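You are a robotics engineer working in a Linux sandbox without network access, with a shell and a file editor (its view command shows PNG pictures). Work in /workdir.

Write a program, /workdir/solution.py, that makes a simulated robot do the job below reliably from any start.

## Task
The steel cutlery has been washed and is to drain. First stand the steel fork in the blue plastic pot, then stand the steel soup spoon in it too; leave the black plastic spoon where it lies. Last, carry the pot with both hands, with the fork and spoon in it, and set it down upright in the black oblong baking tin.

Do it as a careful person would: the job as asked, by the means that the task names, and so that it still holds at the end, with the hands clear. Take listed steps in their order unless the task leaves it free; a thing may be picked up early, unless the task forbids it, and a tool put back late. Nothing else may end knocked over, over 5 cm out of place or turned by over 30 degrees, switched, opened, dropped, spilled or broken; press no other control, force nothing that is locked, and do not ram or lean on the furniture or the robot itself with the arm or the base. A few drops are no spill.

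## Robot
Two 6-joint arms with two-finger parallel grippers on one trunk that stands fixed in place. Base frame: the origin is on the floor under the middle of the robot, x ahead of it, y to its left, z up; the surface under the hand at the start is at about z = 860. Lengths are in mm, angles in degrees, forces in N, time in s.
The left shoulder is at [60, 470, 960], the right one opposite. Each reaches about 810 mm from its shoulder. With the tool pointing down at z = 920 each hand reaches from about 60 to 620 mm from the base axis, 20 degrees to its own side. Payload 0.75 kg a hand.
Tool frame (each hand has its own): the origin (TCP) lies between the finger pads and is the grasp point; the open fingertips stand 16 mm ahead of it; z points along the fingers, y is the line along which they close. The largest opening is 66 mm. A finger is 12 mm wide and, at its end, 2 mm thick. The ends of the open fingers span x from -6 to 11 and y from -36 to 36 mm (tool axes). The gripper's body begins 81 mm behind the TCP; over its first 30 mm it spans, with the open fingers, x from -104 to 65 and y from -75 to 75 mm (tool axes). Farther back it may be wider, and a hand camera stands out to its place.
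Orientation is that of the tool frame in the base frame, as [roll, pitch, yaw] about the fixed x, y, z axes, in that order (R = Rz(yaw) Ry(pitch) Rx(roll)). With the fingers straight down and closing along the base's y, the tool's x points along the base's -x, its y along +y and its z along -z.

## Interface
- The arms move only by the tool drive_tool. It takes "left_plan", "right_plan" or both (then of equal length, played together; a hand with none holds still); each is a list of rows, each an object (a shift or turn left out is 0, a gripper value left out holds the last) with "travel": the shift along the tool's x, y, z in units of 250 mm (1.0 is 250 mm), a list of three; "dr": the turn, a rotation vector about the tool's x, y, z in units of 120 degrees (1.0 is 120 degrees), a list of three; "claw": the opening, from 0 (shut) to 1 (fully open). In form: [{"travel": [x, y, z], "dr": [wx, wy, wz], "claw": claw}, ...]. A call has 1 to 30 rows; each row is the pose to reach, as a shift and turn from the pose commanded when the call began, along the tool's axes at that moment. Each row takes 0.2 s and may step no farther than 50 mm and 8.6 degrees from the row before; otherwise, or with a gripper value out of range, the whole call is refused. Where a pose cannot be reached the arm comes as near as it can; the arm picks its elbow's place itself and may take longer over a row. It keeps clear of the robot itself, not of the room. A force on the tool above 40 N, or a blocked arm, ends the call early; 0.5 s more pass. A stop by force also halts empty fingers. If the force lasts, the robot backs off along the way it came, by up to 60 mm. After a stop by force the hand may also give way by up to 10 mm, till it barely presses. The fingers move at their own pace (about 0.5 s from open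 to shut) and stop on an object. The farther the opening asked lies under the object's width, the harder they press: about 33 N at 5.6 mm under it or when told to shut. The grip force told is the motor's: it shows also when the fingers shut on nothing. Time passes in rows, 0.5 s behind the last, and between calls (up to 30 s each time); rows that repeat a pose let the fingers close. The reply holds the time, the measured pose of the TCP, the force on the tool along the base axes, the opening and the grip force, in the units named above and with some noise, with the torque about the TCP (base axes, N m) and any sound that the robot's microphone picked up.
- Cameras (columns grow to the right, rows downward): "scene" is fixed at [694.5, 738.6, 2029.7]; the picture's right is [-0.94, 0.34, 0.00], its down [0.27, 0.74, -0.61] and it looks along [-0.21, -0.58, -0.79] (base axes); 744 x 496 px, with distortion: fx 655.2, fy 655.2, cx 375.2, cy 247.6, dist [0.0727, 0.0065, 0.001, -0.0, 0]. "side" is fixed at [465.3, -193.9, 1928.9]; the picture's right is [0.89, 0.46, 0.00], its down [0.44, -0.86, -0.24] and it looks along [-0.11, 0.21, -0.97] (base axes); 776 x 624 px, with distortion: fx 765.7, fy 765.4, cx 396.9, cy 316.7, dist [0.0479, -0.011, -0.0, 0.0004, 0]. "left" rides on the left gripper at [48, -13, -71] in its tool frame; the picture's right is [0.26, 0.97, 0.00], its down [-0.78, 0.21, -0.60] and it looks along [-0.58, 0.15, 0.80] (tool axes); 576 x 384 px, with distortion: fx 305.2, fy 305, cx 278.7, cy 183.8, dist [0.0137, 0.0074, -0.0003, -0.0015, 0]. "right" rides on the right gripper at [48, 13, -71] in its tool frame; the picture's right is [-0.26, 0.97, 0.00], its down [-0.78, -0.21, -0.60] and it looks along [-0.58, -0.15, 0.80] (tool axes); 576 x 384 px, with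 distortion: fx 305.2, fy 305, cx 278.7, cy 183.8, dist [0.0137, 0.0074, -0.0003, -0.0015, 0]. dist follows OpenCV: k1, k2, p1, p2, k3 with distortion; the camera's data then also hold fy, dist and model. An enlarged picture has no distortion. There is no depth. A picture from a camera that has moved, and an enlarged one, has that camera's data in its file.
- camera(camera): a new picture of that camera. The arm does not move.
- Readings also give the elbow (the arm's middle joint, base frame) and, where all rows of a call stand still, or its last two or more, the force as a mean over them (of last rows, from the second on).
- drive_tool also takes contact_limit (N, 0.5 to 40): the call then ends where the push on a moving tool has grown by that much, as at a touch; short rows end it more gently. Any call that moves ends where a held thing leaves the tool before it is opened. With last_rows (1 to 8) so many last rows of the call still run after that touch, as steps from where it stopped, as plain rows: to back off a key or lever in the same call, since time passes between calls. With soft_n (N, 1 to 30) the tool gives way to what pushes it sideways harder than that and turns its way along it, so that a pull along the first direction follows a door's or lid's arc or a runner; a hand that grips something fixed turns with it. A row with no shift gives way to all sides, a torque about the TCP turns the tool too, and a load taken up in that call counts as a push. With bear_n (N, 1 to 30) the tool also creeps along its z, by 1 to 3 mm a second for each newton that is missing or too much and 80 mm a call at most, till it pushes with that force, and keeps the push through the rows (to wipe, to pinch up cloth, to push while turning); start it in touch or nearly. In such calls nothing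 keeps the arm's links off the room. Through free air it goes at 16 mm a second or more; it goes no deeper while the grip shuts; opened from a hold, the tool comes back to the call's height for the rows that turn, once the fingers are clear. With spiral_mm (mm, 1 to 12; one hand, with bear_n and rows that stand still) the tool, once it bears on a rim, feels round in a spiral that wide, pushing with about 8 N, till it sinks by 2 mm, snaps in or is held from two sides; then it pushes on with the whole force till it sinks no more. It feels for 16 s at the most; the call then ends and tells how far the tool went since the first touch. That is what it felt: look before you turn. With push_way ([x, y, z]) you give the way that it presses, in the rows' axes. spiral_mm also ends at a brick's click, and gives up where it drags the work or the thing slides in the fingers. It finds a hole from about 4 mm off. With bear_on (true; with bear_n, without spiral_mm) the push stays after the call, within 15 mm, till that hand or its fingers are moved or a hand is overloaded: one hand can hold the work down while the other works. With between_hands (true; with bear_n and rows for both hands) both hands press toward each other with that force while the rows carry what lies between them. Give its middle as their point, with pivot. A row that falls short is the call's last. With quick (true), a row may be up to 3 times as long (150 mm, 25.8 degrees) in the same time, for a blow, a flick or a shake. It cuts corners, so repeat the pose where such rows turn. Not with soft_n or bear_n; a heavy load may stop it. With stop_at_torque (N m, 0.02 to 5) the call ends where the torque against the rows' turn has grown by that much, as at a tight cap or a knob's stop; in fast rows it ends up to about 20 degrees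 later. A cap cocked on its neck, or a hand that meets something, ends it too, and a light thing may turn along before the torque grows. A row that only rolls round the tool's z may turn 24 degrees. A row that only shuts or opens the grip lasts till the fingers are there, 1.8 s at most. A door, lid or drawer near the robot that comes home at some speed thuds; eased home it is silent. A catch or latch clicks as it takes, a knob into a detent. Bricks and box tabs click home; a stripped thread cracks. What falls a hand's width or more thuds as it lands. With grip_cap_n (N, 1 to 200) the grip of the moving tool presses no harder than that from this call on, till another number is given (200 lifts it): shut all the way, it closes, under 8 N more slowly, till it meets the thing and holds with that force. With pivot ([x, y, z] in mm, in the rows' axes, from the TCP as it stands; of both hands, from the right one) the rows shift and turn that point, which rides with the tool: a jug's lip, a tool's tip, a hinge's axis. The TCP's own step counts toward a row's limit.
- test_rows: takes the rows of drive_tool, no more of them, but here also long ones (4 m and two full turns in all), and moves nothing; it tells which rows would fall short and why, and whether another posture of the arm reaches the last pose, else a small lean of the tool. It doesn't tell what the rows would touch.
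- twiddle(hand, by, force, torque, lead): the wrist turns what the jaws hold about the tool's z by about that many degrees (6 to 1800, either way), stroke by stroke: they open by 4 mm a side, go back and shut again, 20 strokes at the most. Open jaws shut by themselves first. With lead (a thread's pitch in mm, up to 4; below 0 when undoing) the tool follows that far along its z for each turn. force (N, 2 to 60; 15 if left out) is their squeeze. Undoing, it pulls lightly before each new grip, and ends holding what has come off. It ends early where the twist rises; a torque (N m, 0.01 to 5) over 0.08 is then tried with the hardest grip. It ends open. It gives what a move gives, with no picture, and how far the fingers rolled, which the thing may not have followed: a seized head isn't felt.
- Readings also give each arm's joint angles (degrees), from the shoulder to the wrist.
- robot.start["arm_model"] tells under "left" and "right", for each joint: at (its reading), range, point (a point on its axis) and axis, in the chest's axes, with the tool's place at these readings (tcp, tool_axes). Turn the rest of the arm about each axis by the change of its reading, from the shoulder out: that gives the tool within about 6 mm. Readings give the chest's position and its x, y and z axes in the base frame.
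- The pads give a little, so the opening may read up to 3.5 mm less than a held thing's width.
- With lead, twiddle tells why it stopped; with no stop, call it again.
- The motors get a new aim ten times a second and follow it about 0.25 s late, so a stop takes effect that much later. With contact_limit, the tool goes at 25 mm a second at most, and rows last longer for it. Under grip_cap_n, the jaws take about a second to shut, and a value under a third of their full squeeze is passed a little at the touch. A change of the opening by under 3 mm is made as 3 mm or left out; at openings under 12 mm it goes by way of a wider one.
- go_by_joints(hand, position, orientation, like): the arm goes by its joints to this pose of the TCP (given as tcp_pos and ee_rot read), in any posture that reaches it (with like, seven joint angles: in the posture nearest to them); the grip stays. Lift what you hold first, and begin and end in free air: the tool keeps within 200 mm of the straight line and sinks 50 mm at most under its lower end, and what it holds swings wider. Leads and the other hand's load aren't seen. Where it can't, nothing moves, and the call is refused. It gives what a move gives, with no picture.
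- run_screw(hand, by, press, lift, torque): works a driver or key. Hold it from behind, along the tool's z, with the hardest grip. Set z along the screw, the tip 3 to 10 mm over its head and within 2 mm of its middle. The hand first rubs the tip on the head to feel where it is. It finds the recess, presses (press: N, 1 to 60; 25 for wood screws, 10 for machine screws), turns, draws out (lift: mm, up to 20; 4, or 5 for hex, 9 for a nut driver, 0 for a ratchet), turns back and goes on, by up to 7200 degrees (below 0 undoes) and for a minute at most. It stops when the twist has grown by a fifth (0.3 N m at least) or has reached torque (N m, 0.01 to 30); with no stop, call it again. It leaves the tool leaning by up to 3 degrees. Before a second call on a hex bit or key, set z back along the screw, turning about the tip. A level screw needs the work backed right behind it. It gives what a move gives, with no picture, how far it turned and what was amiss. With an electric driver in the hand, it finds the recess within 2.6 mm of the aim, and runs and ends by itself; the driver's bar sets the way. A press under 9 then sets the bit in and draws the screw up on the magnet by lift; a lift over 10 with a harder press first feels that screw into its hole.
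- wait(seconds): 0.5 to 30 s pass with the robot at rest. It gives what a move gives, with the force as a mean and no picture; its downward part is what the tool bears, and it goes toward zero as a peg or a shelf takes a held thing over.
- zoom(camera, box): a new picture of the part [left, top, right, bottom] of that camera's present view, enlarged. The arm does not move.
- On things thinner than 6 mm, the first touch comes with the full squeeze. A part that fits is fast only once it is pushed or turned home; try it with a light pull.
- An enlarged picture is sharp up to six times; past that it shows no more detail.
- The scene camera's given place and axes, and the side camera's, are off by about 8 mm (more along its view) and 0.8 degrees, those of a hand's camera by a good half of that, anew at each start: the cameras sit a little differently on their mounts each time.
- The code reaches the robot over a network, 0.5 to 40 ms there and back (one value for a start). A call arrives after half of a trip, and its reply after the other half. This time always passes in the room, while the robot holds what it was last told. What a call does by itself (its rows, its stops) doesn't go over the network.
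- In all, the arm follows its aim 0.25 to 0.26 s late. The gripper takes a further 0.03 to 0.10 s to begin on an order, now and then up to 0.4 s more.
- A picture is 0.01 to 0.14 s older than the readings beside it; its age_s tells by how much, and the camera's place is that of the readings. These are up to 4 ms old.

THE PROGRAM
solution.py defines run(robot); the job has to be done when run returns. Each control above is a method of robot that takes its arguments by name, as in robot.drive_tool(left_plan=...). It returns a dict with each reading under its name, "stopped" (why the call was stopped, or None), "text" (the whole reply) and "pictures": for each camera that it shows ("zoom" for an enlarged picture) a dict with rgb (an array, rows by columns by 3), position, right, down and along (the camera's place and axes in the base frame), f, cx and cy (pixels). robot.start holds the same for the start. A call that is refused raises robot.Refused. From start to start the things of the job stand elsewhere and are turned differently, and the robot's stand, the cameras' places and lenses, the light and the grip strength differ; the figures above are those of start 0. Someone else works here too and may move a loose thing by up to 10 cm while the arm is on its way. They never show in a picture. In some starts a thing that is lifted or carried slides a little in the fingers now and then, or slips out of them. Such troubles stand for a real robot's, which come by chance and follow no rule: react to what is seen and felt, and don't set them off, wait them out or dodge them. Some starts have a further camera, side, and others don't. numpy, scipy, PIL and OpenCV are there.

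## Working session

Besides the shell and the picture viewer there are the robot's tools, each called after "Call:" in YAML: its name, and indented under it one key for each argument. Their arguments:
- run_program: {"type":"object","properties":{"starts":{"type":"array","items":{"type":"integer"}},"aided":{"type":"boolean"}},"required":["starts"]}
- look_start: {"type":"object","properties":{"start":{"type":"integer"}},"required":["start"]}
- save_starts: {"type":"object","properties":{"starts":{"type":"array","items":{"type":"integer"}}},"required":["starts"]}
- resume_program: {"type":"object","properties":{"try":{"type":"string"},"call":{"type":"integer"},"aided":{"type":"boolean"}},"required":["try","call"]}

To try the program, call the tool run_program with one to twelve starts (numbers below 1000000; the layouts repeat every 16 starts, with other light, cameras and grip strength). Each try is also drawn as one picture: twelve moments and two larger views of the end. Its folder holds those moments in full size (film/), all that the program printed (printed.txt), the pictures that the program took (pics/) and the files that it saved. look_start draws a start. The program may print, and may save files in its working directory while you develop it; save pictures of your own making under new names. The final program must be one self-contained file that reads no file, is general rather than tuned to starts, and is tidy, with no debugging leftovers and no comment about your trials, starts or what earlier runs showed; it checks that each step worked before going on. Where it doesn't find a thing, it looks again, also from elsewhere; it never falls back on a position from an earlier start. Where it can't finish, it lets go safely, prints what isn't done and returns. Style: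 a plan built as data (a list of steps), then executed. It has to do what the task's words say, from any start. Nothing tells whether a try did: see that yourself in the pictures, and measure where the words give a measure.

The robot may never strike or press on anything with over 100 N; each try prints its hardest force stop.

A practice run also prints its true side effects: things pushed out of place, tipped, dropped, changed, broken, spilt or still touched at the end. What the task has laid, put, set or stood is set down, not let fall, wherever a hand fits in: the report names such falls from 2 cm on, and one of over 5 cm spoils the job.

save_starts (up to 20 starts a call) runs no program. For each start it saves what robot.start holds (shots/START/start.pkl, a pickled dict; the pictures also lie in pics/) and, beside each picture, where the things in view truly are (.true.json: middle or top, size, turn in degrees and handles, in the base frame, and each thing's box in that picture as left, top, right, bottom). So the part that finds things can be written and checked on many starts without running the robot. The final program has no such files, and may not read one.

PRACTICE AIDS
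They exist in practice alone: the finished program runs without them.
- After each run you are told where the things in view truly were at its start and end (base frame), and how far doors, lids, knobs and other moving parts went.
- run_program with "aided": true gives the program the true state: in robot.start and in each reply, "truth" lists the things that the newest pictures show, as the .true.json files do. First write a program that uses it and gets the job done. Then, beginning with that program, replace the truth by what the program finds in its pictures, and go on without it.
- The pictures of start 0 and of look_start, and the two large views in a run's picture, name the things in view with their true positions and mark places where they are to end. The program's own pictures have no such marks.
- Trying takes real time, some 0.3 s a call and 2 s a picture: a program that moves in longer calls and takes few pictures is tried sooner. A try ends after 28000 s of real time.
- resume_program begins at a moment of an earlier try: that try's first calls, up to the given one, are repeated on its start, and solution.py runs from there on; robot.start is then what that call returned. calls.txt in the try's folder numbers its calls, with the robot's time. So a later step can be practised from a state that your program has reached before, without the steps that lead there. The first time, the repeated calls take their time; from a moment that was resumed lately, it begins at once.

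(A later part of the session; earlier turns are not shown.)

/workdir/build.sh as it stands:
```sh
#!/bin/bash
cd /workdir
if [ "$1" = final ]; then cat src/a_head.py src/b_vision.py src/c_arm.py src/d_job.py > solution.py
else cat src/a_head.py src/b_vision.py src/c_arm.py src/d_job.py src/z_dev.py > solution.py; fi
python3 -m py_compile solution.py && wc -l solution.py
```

View /workdir/tmp/ends.png

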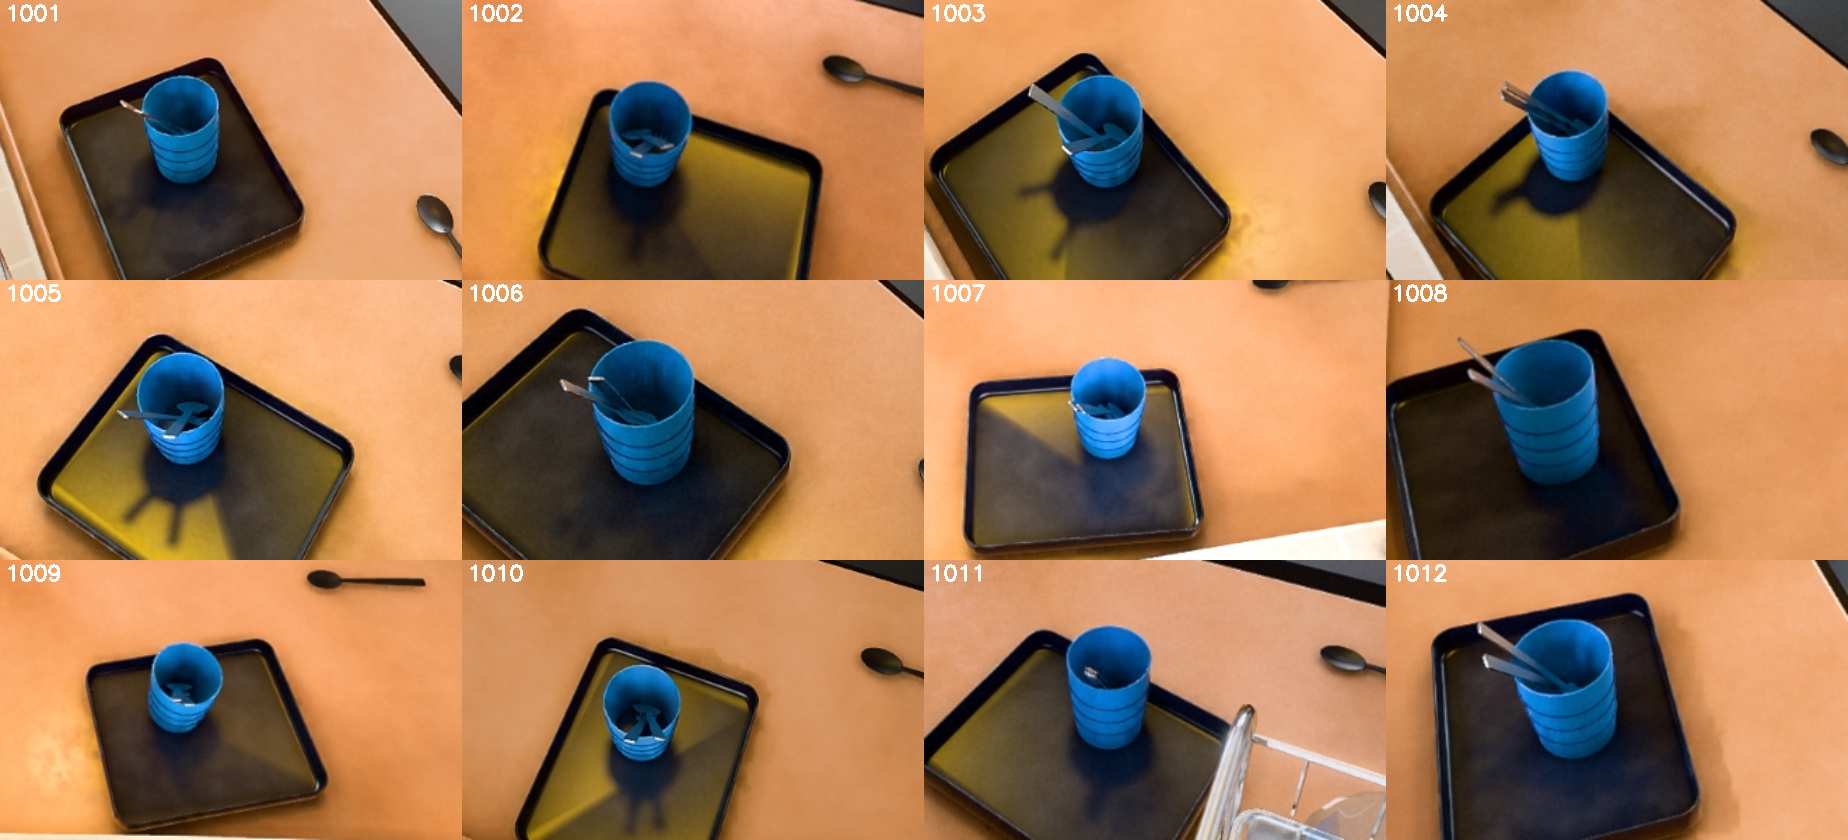

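Call:
run_program:
  starts: [20013,20014,20015,20016,20017,20018,20019,20020,20021,20022,20023,20024]

```text
start 20013: the program ran to its end; ended at 329 s after 273 calls; force stops 0; side effects: none; picture: runs/059_start20013/film.png
truly, at the start (base frame, mm): fork middle [290.0, 156.0, 863.0], turned 10.0 degrees; cutlery pot middle [353.0, 50.0, 918.0], turned -90.0 degrees; soup spoon middle [291.0, -184.0, 863.0], turned -104.0 degrees; pie tin middle [603.0, 39.0, 877.0], turned 86.0 degrees; salad spoon middle [323.0, 350.0, 863.0], turned -90.0 degrees
truly, at the end (base frame, mm): fork middle [580.0, 16.0, 947.0], turned -170.0 degrees; cutlery pot middle [561.0, 1.0, 922.0], turned -89.0 degrees; soup spoon middle [571.0, 19.0, 946.0], turned -140.0 degrees; pie tin middle [603.0, 39.0, 877.0], turned 86.0 degrees; salad spoon middle [323.0, 350.0, 863.0], turned -90.0 degrees
truly, parts that move: utensil drawer slides from 0 (shut) to 351 (open) mm: 0 at the start, 0 to 0 on the way, 0 at the end; cutlery drawer slides from 0 (shut) to 351 (open) mm: 0 at the start, 0 to 0 on the way, 0 at the end
Could not lift the pot: it has slid between the fingers.
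The pot stands in the tin with the fork and the spoon in it.

start 20014: the program ran to its end; ended at 309 s after 256 calls; force stops 0; side effects: none; picture: runs/059_start20014/film.png
truly, at the start (base frame, mm): fork middle [263.0, 169.0, 863.0], turned -154.0 degrees; cutlery pot middle [366.0, 50.0, 918.0], turned -90.0 degrees; soup spoon middle [313.0, -117.0, 863.0], turned 67.0 degrees; pie tin middle [588.0, 65.0, 877.0], turned 104.0 degrees; salad spoon middle [336.0, 350.0, 863.0], turned -90.0 degrees; drinking bottle cap middle [600.0, 510.0, 1077.0], turned -90.0 degrees
truly, at the end (base frame, mm): fork middle [565.0, 83.0, 945.0], turned -178.0 degrees; cutlery pot middle [546.0, 76.0, 922.0], turned -79.0 degrees; soup spoon middle [569.0, 67.0, 949.0], turned -162.0 degrees; pie tin middle [588.0, 65.0, 877.0], turned 104.0 degrees; salad spoon middle [336.0, 350.0, 863.0], turned -90.0 degrees; mug middle [377.0, 657.0, 905.0], turned -100.0 degrees
The pot stands in the tin with the fork and the spoon in it.

start 20015: the program ran to its end; ended at 293 s after 253 calls; force stops 0; side effects: none; picture: runs/059_start20015/film.png
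truly, at the start (base frame, mm): fork middle [289.0, 191.0, 863.0], turned -169.0 degrees; cutlery pot middle [386.0, -48.0, 918.0], turned -153.0 degrees; soup spoon middle [244.0, 46.0, 863.0], turned 77.0 degrees; pie tin middle [611.0, -80.0, 877.0], turned -95.0 degrees; salad spoon middle [347.0, 350.0, 863.0], turned -90.0 degrees
truly, at the end (base frame, mm): fork middle [599.0, -41.0, 948.0], turned 166.0 degrees; cutlery pot middle [574.0, -38.0, 922.0], turned -155.0 degrees; soup spoon middle [593.0, -31.0, 946.0], turned -176.0 degrees; pie tin middle [611.0, -80.0, 877.0], turned -95.0 degrees; salad spoon middle [347.0, 350.0, 863.0], turned -90.0 degrees
truly, parts that move: cutlery drawer slides from 0 (shut) to 351 (open) mm: 0 at the start, 0 to 0 on the way, 0 at the end; utensil drawer slides from 0 (shut) to 351 (open) mm: 0 at the start, 0 to 0 on the way, 0 at the end
The pot stands in the tin with the fork and the spoon in it.

start 20016: the program ran to its end; ended at 339 s after 280 calls; force stops 0; side effects: none; picture: runs/059_start20016/film.png
truly, at the start (base frame, mm): fork middle [294.0, 180.0, 863.0], turned -90.0 degrees; cutlery pot middle [372.0, 57.0, 918.0], turned -92.0 degrees; soup spoon middle [368.0, -143.0, 863.0], turned -97.0 degrees; pie tin middle [631.0, 47.0, 877.0], turned 99.0 degrees; salad spoon middle [324.0, 350.0, 863.0], turned -90.0 degrees
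truly, at the end (base frame, mm): fork middle [609.0, 27.0, 948.0], turned 164.0 degrees; cutlery pot middle [587.0, 27.0, 922.0], turned -94.0 degrees; soup spoon middle [601.0, 39.0, 945.0], turned -157.0 degrees; pie tin middle [631.0, 47.0, 877.0], turned 99.0 degrees; salad spoon middle [324.0, 350.0, 863.0], turned -90.0 degrees
truly, parts that move: cutlery drawer slides from 0 (shut) to 351 (open) mm: 0 at the start, 0 to 0 on the way, 0 at the end
The pot stands in the tin with the fork and the spoon in it.

start 20017: the program ran to its end; ended at 328 s after 274 calls; force stops 0; side effects: none; picture: runs/059_start20017/film.png
truly, at the start (base frame, mm): fork middle [273.0, 229.0, 863.0], turned 102.0 degrees; cutlery pot middle [374.0, 100.0, 918.0], turned -90.0 degrees; soup spoon middle [275.0, -124.0, 863.0], turned -107.0 degrees; pie tin middle [620.0, 81.0, 877.0], turned 101.0 degrees; salad spoon middle [344.0, 400.0, 863.0], turned -90.0 degrees
truly, at the end (base frame, mm): fork middle [588.0, 46.0, 948.0], turned 170.0 degrees; cutlery pot middle [564.0, 49.0, 922.0], turned -86.0 degrees; soup spoon middle [578.0, 37.0, 946.0], turned 156.0 degrees; pie tin middle [620.0, 81.0, 877.0], turned 101.0 degrees; salad spoon middle [344.0, 400.0, 863.0], turned -90.0 degrees
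The pot stands in the tin with the fork and the spoon in it.

start 20018: the program ran to its end; ended at 305 s after 264 calls; force stops 0; side effects: none; picture: runs/059_start20018/film.png
truly, at the start (base frame, mm): fork middle [279.0, 187.0, 863.0], turned -89.0 degrees; cutlery pot middle [376.0, 50.0, 918.0], turned -90.0 degrees; soup spoon middle [276.0, -53.0, 862.0], turned 15.0 degrees; pie tin middle [610.0, 13.0, 877.0], turned 0.0 degrees; salad spoon middle [346.0, 350.0, 863.0], turned -90.0 degrees
truly, at the end (base frame, mm): fork middle [576.0, 27.0, 947.0], turned -168.0 degrees; cutlery pot middle [557.0, 12.0, 922.0], turned -89.0 degrees; soup spoon middle [566.0, 29.0, 947.0], turned -140.0 degrees; pie tin middle [610.0, 13.0, 877.0], turned 0.0 degrees; salad spoon middle [346.0, 350.0, 863.0], turned -90.0 degrees
truly, parts that move: cutlery drawer slides from 0 (shut) to 351 (open) mm: 0 at the start, 0 to 0 on the way, 0 at the end; utensil drawer slides from 0 (shut) to 351 (open) mm: 0 at the start, 0 to 0 on the way, 0 at the end
Could not lift the pot: it has slid between the fingers.
The pot stands in the tin with the fork and the spoon in it.

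start 20019: the program ran to its end; ended at 350 s after 275 calls; force stops 0; side effects: none; picture: runs/059_start20019/film.png
truly, at the start (base frame, mm): fork middle [309.0, 127.0, 863.0], turned 104.0 degrees; cutlery pot middle [302.0, -37.0, 918.0], turned -100.0 degrees; soup spoon middle [366.0, -187.0, 863.0], turned -35.0 degrees; pie tin middle [646.0, -33.0, 877.0], turned 78.0 degrees; mug middle [427.0, 607.0, 905.0], turned -100.0 degrees; salad spoon middle [380.0, 300.0, 863.0], turned -90.0 degrees; drinking bottle cap middle [650.0, 460.0, 1077.0], turned -90.0 degrees; drinking bottle middle [650.0, 460.0, 977.0], turned -90.0 degrees; glass middle [550.0, 675.0, 918.0], turned -90.0 degrees; sponge middle [395.0, 795.0, 878.0]
truly, at the end (base frame, mm): fork middle [599.0, -49.0, 948.0], turned -166.0 degrees; cutlery pot middle [575.0, -58.0, 922.0], turned -82.0 degrees; soup spoon middle [593.0, -64.0, 946.0], turned 171.0 degrees; pie tin middle [646.0, -33.0, 877.0], turned 78.0 degrees; salad spoon middle [380.0, 300.0, 863.0], turned -90.0 degrees
truly, parts that move: utensil drawer slides from 0 (shut) to 351 (open) mm: 0 at the start, 0 to 0 on the way, 0 at the end
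Could not set the pot down in the tin: it has slid between the fingers.
The pot stands in the tin with the fork and the spoon in it.

start 20020: the program ran to its end; ended at 309 s after 264 calls; force stops 0; side effects: none; picture: runs/059_start20020/film.png
truly, at the start (base frame, mm): fork middle [304.0, 112.0, 863.0], turned -4.0 degrees; cutlery pot middle [356.0, 0.0, 918.0], turned -90.0 degrees; soup spoon middle [311.0, -199.0, 863.0], turned -2.0 degrees; pie tin middle [554.0, -65.0, 877.0], turned -95.0 degrees; salad spoon middle [326.0, 300.0, 863.0], turned -90.0 degrees
truly, at the end (base frame, mm): fork middle [561.0, -42.0, 946.0], turned 158.0 degrees; cutlery pot middle [538.0, -44.0, 922.0], turned -88.0 degrees; soup spoon middle [555.0, -44.0, 947.0], turned -171.0 degrees; pie tin middle [554.0, -65.0, 877.0], turned -95.0 degrees; salad spoon middle [326.0, 300.0, 863.0], turned -90.0 degrees; mug middle [377.0, 607.0, 905.0], turned -100.0 degrees
truly, parts that move: utensil drawer slides from 0 (shut) to 351 (open) mm: 0 at the start, 0 to 0 on the way, 0 at the end; cutlery drawer slides from 0 (shut) to 351 (open) mm: 0 at the start, 0 to 0 on the way, 0 at the end
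The pot stands in the tin with the fork and the spoon in it.

start 20021: the program ran to its end; ended at 374 s after 327 calls; force stops 0; side effects: none; picture: runs/059_start20021/film.png
truly, at the start (base frame, mm): fork middle [364.0, 225.0, 863.0], turned -12.0 degrees; cutlery pot middle [265.0, 132.0, 918.0], turned -4.0 degrees; soup spoon middle [309.0, -162.0, 863.0], turned 174.0 degrees; pie tin middle [571.0, 24.0, 877.0], turned -86.0 degrees; salad spoon middle [324.0, 400.0, 863.0], turned -90.0 degrees
truly, at the end (base frame, mm): fork middle [573.0, 6.0, 945.0], turned 180.0 degrees; cutlery pot middle [553.0, 1.0, 922.0], turned -2.0 degrees; soup spoon middle [558.0, 17.0, 947.0], turned -115.0 degrees; pie tin middle [571.0, 24.0, 877.0], turned -86.0 degrees; salad spoon middle [324.0, 400.0, 863.0], turned -90.0 degrees
truly, parts that move: utensil drawer slides from 0 (shut) to 351 (open) mm: 0 at the start, 0 to 0 on the way, 0 at the end
Could not pick up the fork: stopped in row 8 (left hand): the held thing left the tool; the commanded pose is now the measured one.
Could not stand the fork in the pot: the fork is not in the hand.
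Could not pick up the fork: the fork is no longer under the hand.
The pot stands in the tin with the fork and the spoon in it.

start 20022: the program ran to its end; ended at 317 s after 253 calls; force stops 0; side effects: none; picture: runs/059_start20022/film.png
truly, at the start (base frame, mm): fork middle [258.0, 180.0, 863.0], turned 86.0 degrees; cutlery pot middle [387.0, 50.0, 918.0], turned -90.0 degrees; soup spoon middle [361.0, -145.0, 863.0], turned 75.0 degrees; pie tin middle [575.0, -36.0, 877.0], turned 88.0 degrees; salad spoon middle [357.0, 350.0, 863.0], turned -90.0 degrees
truly, at the end (base frame, mm): fork middle [577.0, -34.0, 946.0], turned 162.0 degrees; cutlery pot middle [555.0, -37.0, 922.0], turned -91.0 degrees; soup spoon middle [570.0, -25.0, 946.0], turned -141.0 degrees; pie tin middle [575.0, -36.0, 877.0], turned 88.0 degrees; salad spoon middle [357.0, 350.0, 863.0], turned -90.0 degrees
The pot stands in the tin with the fork and the spoon in it.

start 20023: the program ran to its end; ended at 423 s after 353 calls; force stops 0; side effects: none; picture: runs/059_start20023/film.png
truly, at the start (base frame, mm): fork middle [281.0, 168.0, 863.0], turned -171.0 degrees; cutlery pot middle [353.0, 50.0, 918.0], turned -90.0 degrees; soup spoon middle [319.0, -172.0, 863.0], turned -15.0 degrees; pie tin middle [596.0, 170.0, 877.0], turned -67.0 degrees; salad spoon middle [323.0, 350.0, 863.0], turned -90.0 degrees; drinking bottle cap middle [600.0, 510.0, 1077.0], turned -90.0 degrees
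truly, at the end (base frame, mm): fork middle [585.0, 87.0, 945.0], turned 152.0 degrees; cutlery pot middle [565.0, 91.0, 922.0], turned -103.0 degrees; soup spoon middle [578.0, 75.0, 947.0], turned 163.0 degrees; pie tin middle [596.0, 170.0, 877.0], turned -67.0 degrees; salad spoon middle [323.0, 350.0, 863.0], turned -90.0 degrees
truly, parts that move: utensil drawer slides from 0 (shut) to 351 (open) mm: 0 at the start, 0 to 0 on the way, 0 at the end
Could not stand the fork in the pot: stopped in row 5 (left hand): the held thing left the tool; the commanded pose is now the measured one.
Could not stand the fork in the pot: the fork is not in the hand.
Could not pick up the fork: the fork is no longer under the hand.
Could not pick up the fork: stopped in row 8 (left hand): the held thing left the tool; the commanded pose is now the measured one.
Could not stand the fork in the pot: the fork is not in the hand.
Could not set the pot down in the tin: it has slid between the fingers.
The pot stands in the tin with the fork and the spoon in it.

start 20024: the program ran to its end; ended at 318 s after 263 calls; force stops 0; side effects: none; picture: runs/059_start20024/film.png
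truly, at the start (base frame, mm): fork middle [279.0, 193.0, 863.0], turned 173.0 degrees; cutlery pot middle [388.0, 50.0, 918.0], turned -90.0 degrees; soup spoon middle [350.0, -149.0, 863.0], turned 88.0 degrees; pie tin middle [597.0, 175.0, 877.0], turned -88.0 degrees; salad spoon middle [358.0, 350.0, 863.0], turned -90.0 degrees
truly, at the end (base frame, mm): fork middle [562.0, 113.0, 947.0], turned 169.0 degrees; cutlery pot middle [542.0, 110.0, 922.0], turned -90.0 degrees; soup spoon middle [548.0, 130.0, 946.0], turned -129.0 degrees; pie tin middle [597.0, 175.0, 877.0], turned -88.0 degrees; salad spoon middle [358.0, 350.0, 863.0], turned -90.0 degrees
truly, parts that move: cutlery drawer slides from 0 (shut) to 351 (open) mm: 0 at the start, 0 to 0 on the way, 0 at the end
The pot stands in the tin with the fork and the spoon in it.
```

Call:
run_program:
  starts: [300009,300010,300011,300012,300013,300014,300015,300016,300017,300018,300019,300020]

```text
start 300009: the program ran to its end; ended at 368 s after 302 calls; force stops 0; side effects: none; picture: runs/060_start300009/film.png
truly, at the start (base frame, mm): fork middle [294.0, 180.0, 863.0], turned -90.0 degrees; cutlery pot middle [387.0, 103.0, 918.0], turned 108.0 degrees; soup spoon middle [369.0, -168.0, 863.0], turned -95.0 degrees; pie tin middle [594.0, 80.0, 877.0], turned -90.0 degrees; salad spoon middle [324.0, 350.0, 863.0], turned -90.0 degrees
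truly, at the end (base frame, mm): fork middle [578.0, 85.0, 946.0], turned 177.0 degrees; cutlery pot middle [559.0, 80.0, 922.0], turned 108.0 degrees; soup spoon middle [569.0, 93.0, 946.0], turned -138.0 degrees; pie tin middle [594.0, 80.0, 877.0], turned -90.0 degrees; salad spoon middle [324.0, 350.0, 863.0], turned -90.0 degrees
truly, parts that move: cutlery drawer slides from 0 (shut) to 351 (open) mm: 0 at the start, 0 to 0 on the way, 0 at the end
Could not pick up the spoon: stopped in row 7 (right hand): the held thing left the tool; the commanded pose is now the measured one.
Could not stand the spoon in the pot: the spoon is not in the hand.
The pot stands in the tin with the fork and the spoon in it.

start 300010: the program ran to its end; ended at 315 s after 271 calls; force stops 0; side effects: none; picture: runs/060_start300010/film.png
truly, at the start (base frame, mm): fork middle [303.0, 180.0, 863.0], turned -90.0 degrees; cutlery pot middle [386.0, 129.0, 918.0], turned -17.0 degrees; soup spoon middle [427.0, -106.0, 863.0], turned 92.0 degrees; pie tin middle [605.0, 119.0, 877.0], turned -90.0 degrees; salad spoon middle [333.0, 350.0, 863.0], turned -90.0 degrees
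truly, at the end (base frame, mm): fork middle [566.0, 103.0, 945.0], turned -178.0 degrees; cutlery pot middle [547.0, 96.0, 922.0], turned -13.0 degrees; soup spoon middle [568.0, 87.0, 949.0], turned -165.0 degrees; pie tin middle [605.0, 119.0, 877.0], turned -90.0 degrees; salad spoon middle [333.0, 350.0, 863.0], turned -90.0 degrees
The pot stands in the tin with the fork and the spoon in it.

start 300011: the program ran to its end; ended at 327 s after 276 calls; force stops 0; side effects: none; picture: runs/060_start300011/film.png
truly, at the start (base frame, mm): fork middle [288.0, 234.0, 863.0], turned -28.0 degrees; cutlery pot middle [275.0, 99.0, 918.0], turned 23.0 degrees; soup spoon middle [320.0, -155.0, 863.0], turned 169.0 degrees; pie tin middle [636.0, 95.0, 877.0], turned -88.0 degrees; salad spoon middle [352.0, 400.0, 863.0], turned -90.0 degrees
truly, at the end (base frame, mm): fork middle [591.0, 71.0, 946.0], turned 149.0 degrees; cutlery pot middle [572.0, 76.0, 922.0], turned 6.0 degrees; soup spoon middle [583.0, 94.0, 947.0], turned -154.0 degrees; pie tin middle [636.0, 95.0, 877.0], turned -88.0 degrees; salad spoon middle [352.0, 400.0, 863.0], turned -90.0 degrees
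truly, parts that move: cutlery drawer slides from 0 (shut) to 351 (open) mm: 0 at the start, 0 to 0 on the way, 0 at the end; utensil drawer slides from 0 (shut) to 351 (open) mm: 0 at the start, 0 to 0 on the way, 0 at the end
Could not set the pot down in the tin: it has slid between the fingers.
The pot stands in the tin with the fork and the spoon in it.

start 300012: the program ran to its end; ended at 469 s after 314 calls; force stops 0; side effects: none; picture: runs/060_start300012/film.png
truly, at the start (base frame, mm): fork middle [294.0, 230.0, 863.0], turned -90.0 degrees; cutlery pot middle [381.0, 177.0, 918.0], turned -123.0 degrees; soup spoon middle [271.0, -64.0, 863.0], turned -112.0 degrees; pie tin middle [632.0, 204.0, 877.0], turned -82.0 degrees; salad spoon middle [324.0, 400.0, 863.0], turned -90.0 degrees; drinking bottle cap middle [600.0, 560.0, 1077.0], turned -90.0 degrees
truly, at the end (base frame, mm): fork middle [609.0, 115.0, 950.0], turned -141.0 degrees; cutlery pot middle [591.0, 116.0, 922.0], turned -134.0 degrees; soup spoon middle [601.0, 125.0, 949.0], turned -163.0 degrees; pie tin middle [630.0, 187.0, 877.0], turned -82.0 degrees; salad spoon middle [324.0, 400.0, 863.0], turned -90.0 degrees
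Could not pick up the spoon: the spoon is not where it was seen.
Could not pick up the spoon: the spoon is not where it was seen.
Could not pick up the spoon: the spoon is not where it was seen.
Could not take the pot in both hands: the pot is not before the left hand.
Could not take the pot in both hands: the pot is not before the left hand.
Could not lift the pot: it has slid between the fingers.
Could not set the pot down in the tin: the pot is no longer between the hands.
The pot stands in the tin with the fork and the spoon in it.

start 300013: the program ran to its end; ended at 316 s after 260 calls; force stops 0; side effects: none; picture: runs/060_start300013/film.png
truly, at the start (base frame, mm): fork middle [290.0, 156.0, 863.0], turned 10.0 degrees; cutlery pot middle [353.0, 50.0, 918.0], turned -90.0 degrees; soup spoon middle [291.0, -184.0, 863.0], turned -104.0 degrees; pie tin middle [603.0, 39.0, 877.0], turned 86.0 degrees; salad spoon middle [323.0, 350.0, 863.0], turned -90.0 degrees
truly, at the end (base frame, mm): fork middle [585.0, 8.0, 946.0], turned -174.0 degrees; cutlery pot middle [567.0, -5.0, 922.0], turned -94.0 degrees; soup spoon middle [576.0, 12.0, 946.0], turned -132.0 degrees; pie tin middle [603.0, 39.0, 877.0], turned 86.0 degrees; salad spoon middle [323.0, 350.0, 863.0], turned -90.0 degrees
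truly, parts that move: utensil drawer slides from 0 (shut) to 351 (open) mm: 0 at the start, 0 to 0 on the way, 0 at the end; cutlery drawer slides from 0 (shut) to 351 (open) mm: 0 at the start, 0 to 0 on the way, 0 at the end
The pot stands in the tin with the fork and the spoon in it.

start 300014: the program ran to its end; ended at 311 s after 266 calls; force stops 0; side effects: none; picture: runs/060_start300014/film.png
truly, at the start (base frame, mm): fork middle [263.0, 169.0, 863.0], turned -154.0 degrees; cutlery pot middle [366.0, 50.0, 918.0], turned -90.0 degrees; soup spoon middle [313.0, -117.0, 863.0], turned 67.0 degrees; pie tin middle [588.0, 65.0, 877.0], turned 104.0 degrees; salad spoon middle [336.0, 350.0, 863.0], turned -90.0 degrees; drinking bottle cap middle [600.0, 510.0, 1077.0], turned -90.0 degrees
truly, at the end (base frame, mm): fork middle [566.0, 83.0, 945.0], turned 173.0 degrees; cutlery pot middle [546.0, 80.0, 922.0], turned -79.0 degrees; soup spoon middle [562.0, 82.0, 949.0], turned -150.0 degrees; pie tin middle [588.0, 65.0, 877.0], turned 104.0 degrees; salad spoon middle [336.0, 350.0, 863.0], turned -90.0 degrees; mug middle [377.0, 657.0, 905.0], turned -100.0 degrees
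truly, parts that move: cutlery drawer slides from 0 (shut) to 351 (open) mm: 0 at the start, 0 to 0 on the way, 0 at the end; utensil drawer slides from 0 (shut) to 351 (open) mm: 0 at the start, 0 to 0 on the way, 0 at the end; towel drawer slides from 0 (shut) to 351 (open) mm: 0 at the start, 0 to 0 on the way, 0 at the end
The pot stands in the tin with the fork and the spoon in it.

start 300015: the program ran to its end; ended at 303 s after 256 calls; force stops 0; side effects: none; picture: runs/060_start300015/film.png
truly, at the start (base frame, mm): fork middle [289.0, 191.0, 863.0], turned -169.0 degrees; cutlery pot middle [386.0, -48.0, 918.0], turned -153.0 degrees; soup spoon middle [244.0, 46.0, 863.0], turned 77.0 degrees; pie tin middle [611.0, -80.0, 877.0], turned -95.0 degrees; salad spoon middle [347.0, 350.0, 863.0], turned -90.0 degrees
truly, at the end (base frame, mm): fork middle [592.0, -56.0, 947.0], turned 147.0 degrees; cutlery pot middle [569.0, -55.0, 922.0], turned -157.0 degrees; soup spoon middle [588.0, -49.0, 946.0], turned 179.0 degrees; pie tin middle [611.0, -80.0, 877.0], turned -95.0 degrees; salad spoon middle [347.0, 350.0, 863.0], turned -90.0 degrees
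truly, parts that move: utensil drawer slides from 0 (shut) to 351 (open) mm: 0 at the start, 0 to 0 on the way, 0 at the end
The pot stands in the tin with the fork and the spoon in it.

start 300016: the program ran to its end; ended at 348 s after 284 calls; force stops 0; side effects: none; picture: runs/060_start300016/film.png
truly, at the start (base frame, mm): fork middle [294.0, 180.0, 863.0], turned -90.0 degrees; cutlery pot middle [372.0, 57.0, 918.0], turned -92.0 degrees; soup spoon middle [368.0, -143.0, 863.0], turned -97.0 degrees; pie tin middle [631.0, 47.0, 877.0], turned 99.0 degrees; salad spoon middle [324.0, 350.0, 863.0], turned -90.0 degrees
truly, at the end (base frame, mm): fork middle [619.0, 43.0, 948.0], turned 175.0 degrees; cutlery pot middle [596.0, 43.0, 922.0], turned -95.0 degrees; soup spoon middle [609.0, 56.0, 946.0], turned -155.0 degrees; pie tin middle [631.0, 47.0, 877.0], turned 99.0 degrees; salad spoon middle [324.0, 350.0, 863.0], turned -90.0 degrees
Could not pick up the fork: the fork is no longer under the hand.
The pot stands in the tin with the fork and the spoon in it.

start 300017: the program ran to its end; ended at 355 s after 296 calls; force stops 0; side effects: none; picture: runs/060_start300017/film.png
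truly, at the start (base frame, mm): fork middle [273.0, 229.0, 863.0], turned 102.0 degrees; cutlery pot middle [374.0, 100.0, 918.0], turned -90.0 degrees; soup spoon middle [275.0, -124.0, 863.0], turned -107.0 degrees; pie tin middle [620.0, 81.0, 877.0], turned 101.0 degrees; salad spoon middle [344.0, 400.0, 863.0], turned -90.0 degrees
truly, at the end (base frame, mm): fork middle [594.0, 29.0, 948.0], turned 175.0 degrees; cutlery pot middle [570.0, 32.0, 922.0], turned -86.0 degrees; soup spoon middle [587.0, 26.0, 947.0], turned 174.0 degrees; pie tin middle [620.0, 81.0, 877.0], turned 101.0 degrees; salad spoon middle [344.0, 400.0, 863.0], turned -90.0 degrees
truly, parts that move: utensil drawer slides from 0 (shut) to 351 (open) mm: 0 at the start, 0 to 0 on the way, 0 at the end; cutlery drawer slides from 0 (shut) to 351 (open) mm: 0 at the start, 0 to 0 on the way, 0 at the end
Could not pick up the fork: the fork is not in the hand.
Could not pick up the fork: stopped in row 1 (left hand): the held thing left the tool; the commanded pose is now the measured one.
The pot stands in the tin with the fork and the spoon in it.

start 300018: the program ran to its end; ended at 340 s after 290 calls; force stops 0; side effects: none; picture: runs/060_start300018/film.png
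truly, at the start (base frame, mm): fork middle [279.0, 187.0, 863.0], turned -89.0 degrees; cutlery pot middle [376.0, 50.0, 918.0], turned -90.0 degrees; soup spoon middle [276.0, -53.0, 862.0], turned 15.0 degrees; pie tin middle [610.0, 13.0, 877.0], turned 0.0 degrees; salad spoon middle [346.0, 350.0, 863.0], turned -90.0 degrees
truly, at the end (base frame, mm): fork middle [586.0, 24.0, 947.0], turned 171.0 degrees; cutlery pot middle [565.0, 16.0, 922.0], turned -94.0 degrees; soup spoon middle [576.0, 33.0, 946.0], turned -149.0 degrees; pie tin middle [610.0, 13.0, 877.0], turned 0.0 degrees; salad spoon middle [346.0, 350.0, 863.0], turned -90.0 degrees
truly, parts that move: cutlery drawer slides from 0 (shut) to 351 (open) mm: 0 at the start, 0 to 0 on the way, 0 at the end; utensil drawer slides from 0 (shut) to 351 (open) mm: 0 at the start, 0 to 0 on the way, 0 at the end
Could not pick up the fork: the fork is no longer under the hand.
Could not lift the pot: it has slid between the fingers.
The pot stands in the tin with the fork and the spoon in it.

start 300019: the program ran to its end; ended at 335 s after 261 calls; force stops 0; side effects: none; picture: runs/060_start300019/film.png
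truly, at the start (base frame, mm): fork middle [309.0, 127.0, 863.0], turned 104.0 degrees; cutlery pot middle [302.0, -37.0, 918.0], turned -100.0 degrees; soup spoon middle [366.0, -187.0, 863.0], turned -35.0 degrees; pie tin middle [646.0, -33.0, 877.0], turned 78.0 degrees; mug middle [427.0, 607.0, 905.0], turned -100.0 degrees; salad spoon middle [380.0, 300.0, 863.0], turned -90.0 degrees; drinking bottle cap middle [650.0, 460.0, 1077.0], turned -90.0 degrees; drinking bottle middle [650.0, 460.0, 977.0], turned -90.0 degrees; glass middle [550.0, 675.0, 918.0], turned -90.0 degrees; sponge middle [395.0, 795.0, 878.0]
truly, at the end (base frame, mm): fork middle [596.0, -57.0, 946.0], turned -152.0 degrees; cutlery pot middle [576.0, -60.0, 922.0], turned -82.0 degrees; soup spoon middle [591.0, -60.0, 948.0], turned 178.0 degrees; pie tin middle [646.0, -33.0, 877.0], turned 78.0 degrees; salad spoon middle [380.0, 300.0, 863.0], turned -90.0 degrees
truly, parts that move: utensil drawer slides from 0 (shut) to 351 (open) mm: 0 at the start, 0 to 0 on the way, 0 at the end
The pot stands in the tin with the fork and the spoon in it.

start 300020: the program ran to its end; ended at 333 s after 275 calls; force stops 0; side effects: none; picture: runs/060_start300020/film.png
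truly, at the start (base frame, mm): fork middle [304.0, 112.0, 863.0], turned -4.0 degrees; cutlery pot middle [356.0, 0.0, 918.0], turned -90.0 degrees; soup spoon middle [311.0, -199.0, 863.0], turned -2.0 degrees; pie tin middle [554.0, -65.0, 877.0], turned -95.0 degrees; drinking bottle cap middle [600.0, 460.0, 1077.0], turned -90.0 degrees; mug middle [377.0, 607.0, 905.0], turned -100.0 degrees; salad spoon middle [326.0, 300.0, 863.0], turned -90.0 degrees; drinking bottle middle [600.0, 460.0, 977.0], turned -90.0 degrees; glass middle [500.0, 675.0, 918.0], turned -90.0 degrees; sponge middle [345.0, 795.0, 878.0]
truly, at the end (base frame, mm): fork middle [575.0, -46.0, 946.0], turned 153.0 degrees; cutlery pot middle [554.0, -45.0, 922.0], turned -87.0 degrees; soup spoon middle [570.0, -47.0, 947.0], turned -171.0 degrees; pie tin middle [554.0, -65.0, 877.0], turned -95.0 degrees; salad spoon middle [326.0, 300.0, 863.0], turned -90.0 degrees
truly, parts that move: utensil drawer slides from 0 (shut) to 351 (open) mm: 0 at the start, 0 to 0 on the way, 0 at the end; cutlery drawer slides from 0 (shut) to 351 (open) mm: 0 at the start, 0 to 0 on the way, 0 at the end
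Could not stand the fork in the pot: the pot is not under the hand.
The pot stands in the tin with the fork and the spoon in it.
```

View /workdir/runs/060_start300012/film.png

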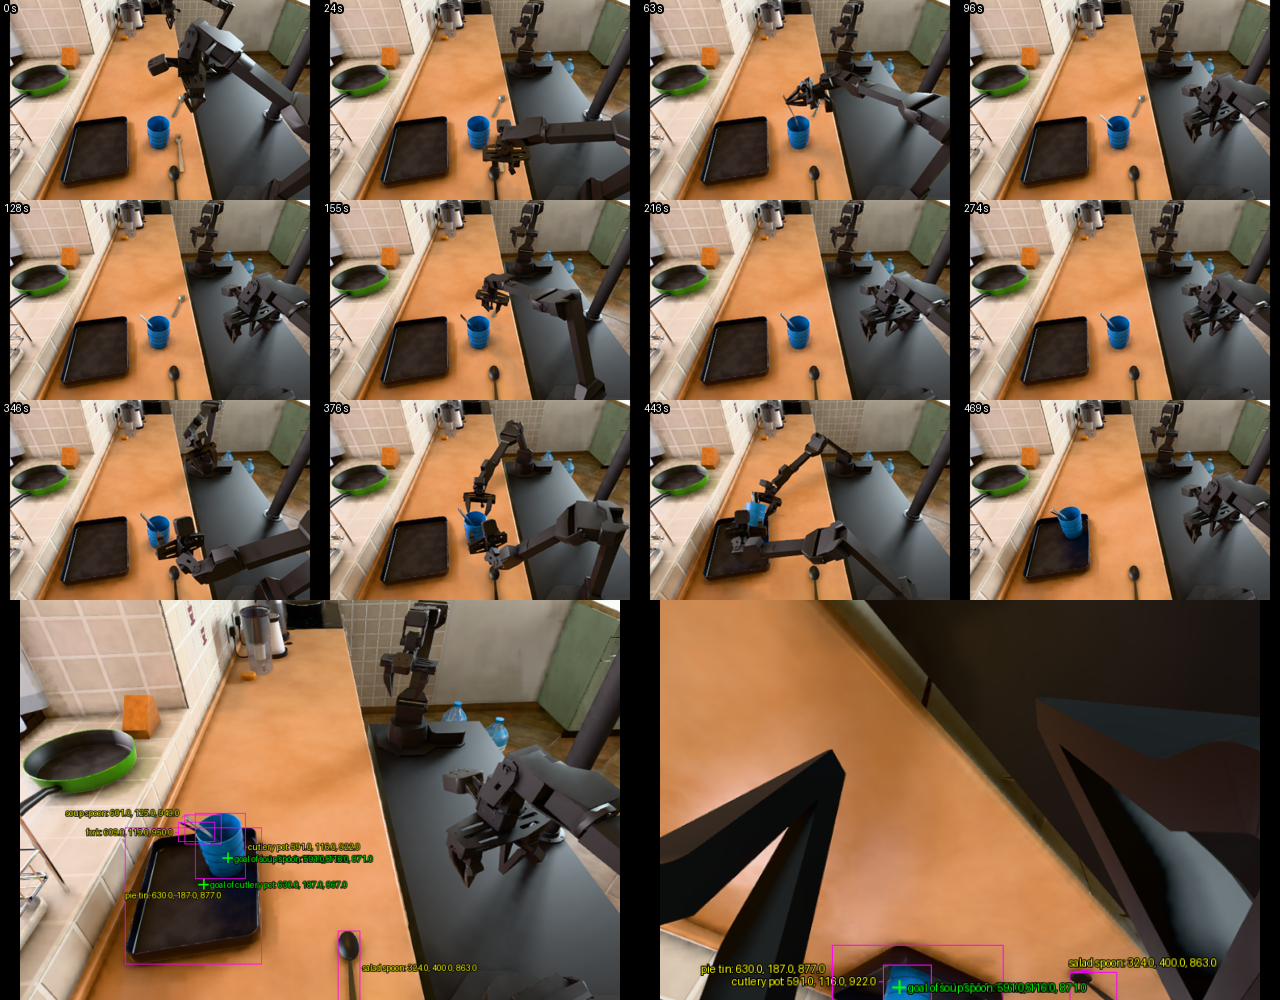

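```bash
cd /workdir && ./build.sh && tail -75 runs/060_start300012/calls.txt | cut -c1-170
```

```text
1941 solution.py
240 392.6 s camera
241 392.9 s camera
242 395.2 s drive_tool
243 395.3 s camera
244 395.6 s camera
245 397.8 s drive_tool
246 397.8 s camera
247 398.1 s camera
248 400.3 s drive_tool
249 400.3 s camera
250 400.7 s camera
251 402.8 s drive_tool
252 402.8 s camera
253 403.2 s camera
254 405.3 s drive_tool
255 405.3 s camera
256 405.7 s camera
257 407.8 s drive_tool
258 407.8 s camera
259 408.2 s camera
260 410.4 s drive_tool
261 410.5 s camera
262 410.9 s camera
263 413.0 s drive_tool
264 413.0 s camera
265 413.5 s camera
266 413.8 s camera
267 415.4 s drive_tool
268 415.4 s camera
269 415.9 s camera
270 417.6 s drive_tool
271 417.7 s camera
272 418.1 s camera
273 418.5 s camera
274 420.1 s drive_tool
275 420.1 s camera
276 420.6 s camera
277 422.5 s drive_tool
278 422.5 s camera
279 423.0 s camera
280 423.3 s camera
281 425.3 s drive_tool
282 425.4 s camera
283 425.8 s camera
284 428.0 s drive_tool
285 428.1 s camera
286 428.5 s camera
287 430.7 s drive_tool
288 430.8 s camera
289 431.1 s camera
290 433.1 s drive_tool
291 433.2 s camera
292 433.6 s camera
293 435.0 s drive_tool
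294 435.0 s camera
295 435.4 s camera
296 437.1 s drive_tool
297 437.1 s camera
298 437.5 s camera
299 439.3 s drive_tool
300 440.9 s drive_tool
301 441.0 s camera
302 441.4 s camera
303 443.0 s drive_tool
304 444.8 s drive_tool
305 446.3 s drive_tool
306 452.9 s drive_tool
307 455.2 s drive_tool
308 455.9 s go_by_joints
309 457.9 s drive_tool
310 464.4 s drive_tool
311 467.8 s drive_tool
312 468.5 s go_by_joints
313 468.6 s camera
314 468.6 s camera
```

Call:
run_program:
  starts: [300012,300017]
  aided: true

```text
start 300012: the program ran to its end; ended at 561 s after 356 calls; force stops 0; side effects: cutlery pot tipped; picture: runs/061_start300012/film.png
truly, at the start (base frame, mm): fork middle [294.0, 230.0, 863.0], turned -90.0 degrees; cutlery pot middle [381.0, 177.0, 918.0], turned -123.0 degrees; soup spoon middle [271.0, -64.0, 863.0], turned -112.0 degrees; pie tin middle [632.0, 204.0, 877.0], turned -82.0 degrees; salad spoon middle [324.0, 400.0, 863.0], turned -90.0 degrees; drinking bottle cap middle [600.0, 560.0, 1077.0], turned -90.0 degrees
truly, at the end (base frame, mm): fork middle [581.0, 193.0, 875.0], turned -69.0 degrees; cutlery pot middle [590.0, 147.0, 907.0], turned -152.0 degrees; soup spoon middle [570.0, 184.0, 874.0], turned -71.0 degrees; pie tin middle [632.0, 203.0, 877.0], turned -82.0 degrees; salad spoon middle [324.0, 400.0, 863.0], turned -90.0 degrees
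[76] Could not pick up the spoon: the spoon is not where it was seen.
[158] Could not take the pot in both hands: the pot is not before the left hand.
[178] Could not take the pot in both hands: the pot is not before the left hand.
[201] Could not take the pot in both hands: the pot is not before the left hand.
[219] Could not take the pot in both hands: the pot is not before the left hand.
[356] The pot stands in the tin with the fork and the spoon in it.

start 300017: the program ran to its end; ended at 513 s after 398 calls; force stops 0; side effects: none; picture: runs/061_start300017/film.png
truly, at the start (base frame, mm): fork middle [273.0, 229.0, 863.0], turned 102.0 degrees; cutlery pot middle [374.0, 100.0, 918.0], turned -90.0 degrees; soup spoon middle [275.0, -124.0, 863.0], turned -107.0 degrees; pie tin middle [620.0, 81.0, 877.0], turned 101.0 degrees; salad spoon middle [344.0, 400.0, 863.0], turned -90.0 degrees
truly, at the end (base frame, mm): fork middle [590.0, 33.0, 945.0], turned 167.0 degrees; cutlery pot middle [570.0, 32.0, 922.0], turned -86.0 degrees; soup spoon middle [585.0, 25.0, 950.0], turned -169.0 degrees; pie tin middle [620.0, 81.0, 877.0], turned 101.0 degrees; salad spoon middle [344.0, 400.0, 863.0], turned -90.0 degrees
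truly, parts that move: utensil drawer slides from 0 (shut) to 351 (open) mm: 0 at the start, 0 to 0 on the way, 0 at the end; cutlery drawer slides from 0 (shut) to 351 (open) mm: 0 at the start, 0 to 0 on the way, 0 at the end
[104] STOP time: 143.1 | left_tcp_pos: [290.6, -74.0, 951.7] | left_ee_rot: [179.9, 29.8, 77.0] | left_contact_force: [-1.9, 4.1, -1.2] | left_wrist_torque: [-0.13, -0.11, 0.04] | left_finger_gap: 0.0 | left_gripper_force: 25.3 | left_j
[104] Could not pick up the spoon: stopped in row 8 (left hand): the held thing left the tool; the commanded pose is now the measured one.
[105] Could not stand the spoon in the pot: the spoon is not in the hand.
[140] STOP time: 192.5 | left_tcp_pos: [275.5, -8.5, 1064.5] | left_ee_rot: [161.9, -17.0, 34.2] | left_contact_force: [2.7, -6.7, 3.8] | left_wrist_torque: [0.29, 0.11, 0.08] | left_finger_gap: 0.0 | left_gripper_force: 25.6 | left_joi
[140] Could not stand the spoon in the pot: stopped in row 14 (left hand): the held thing left the tool; the commanded pose is now the measured one.
[141] Could not stand the spoon in the pot: the spoon is not in the hand.
[176] Could not stand the spoon in the pot: the right hand cannot reach that far.
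[205] Could not stand the spoon in the pot: this grip on the spoon will not do.
[398] The pot stands in the tin with the fork and the spoon in it.
```

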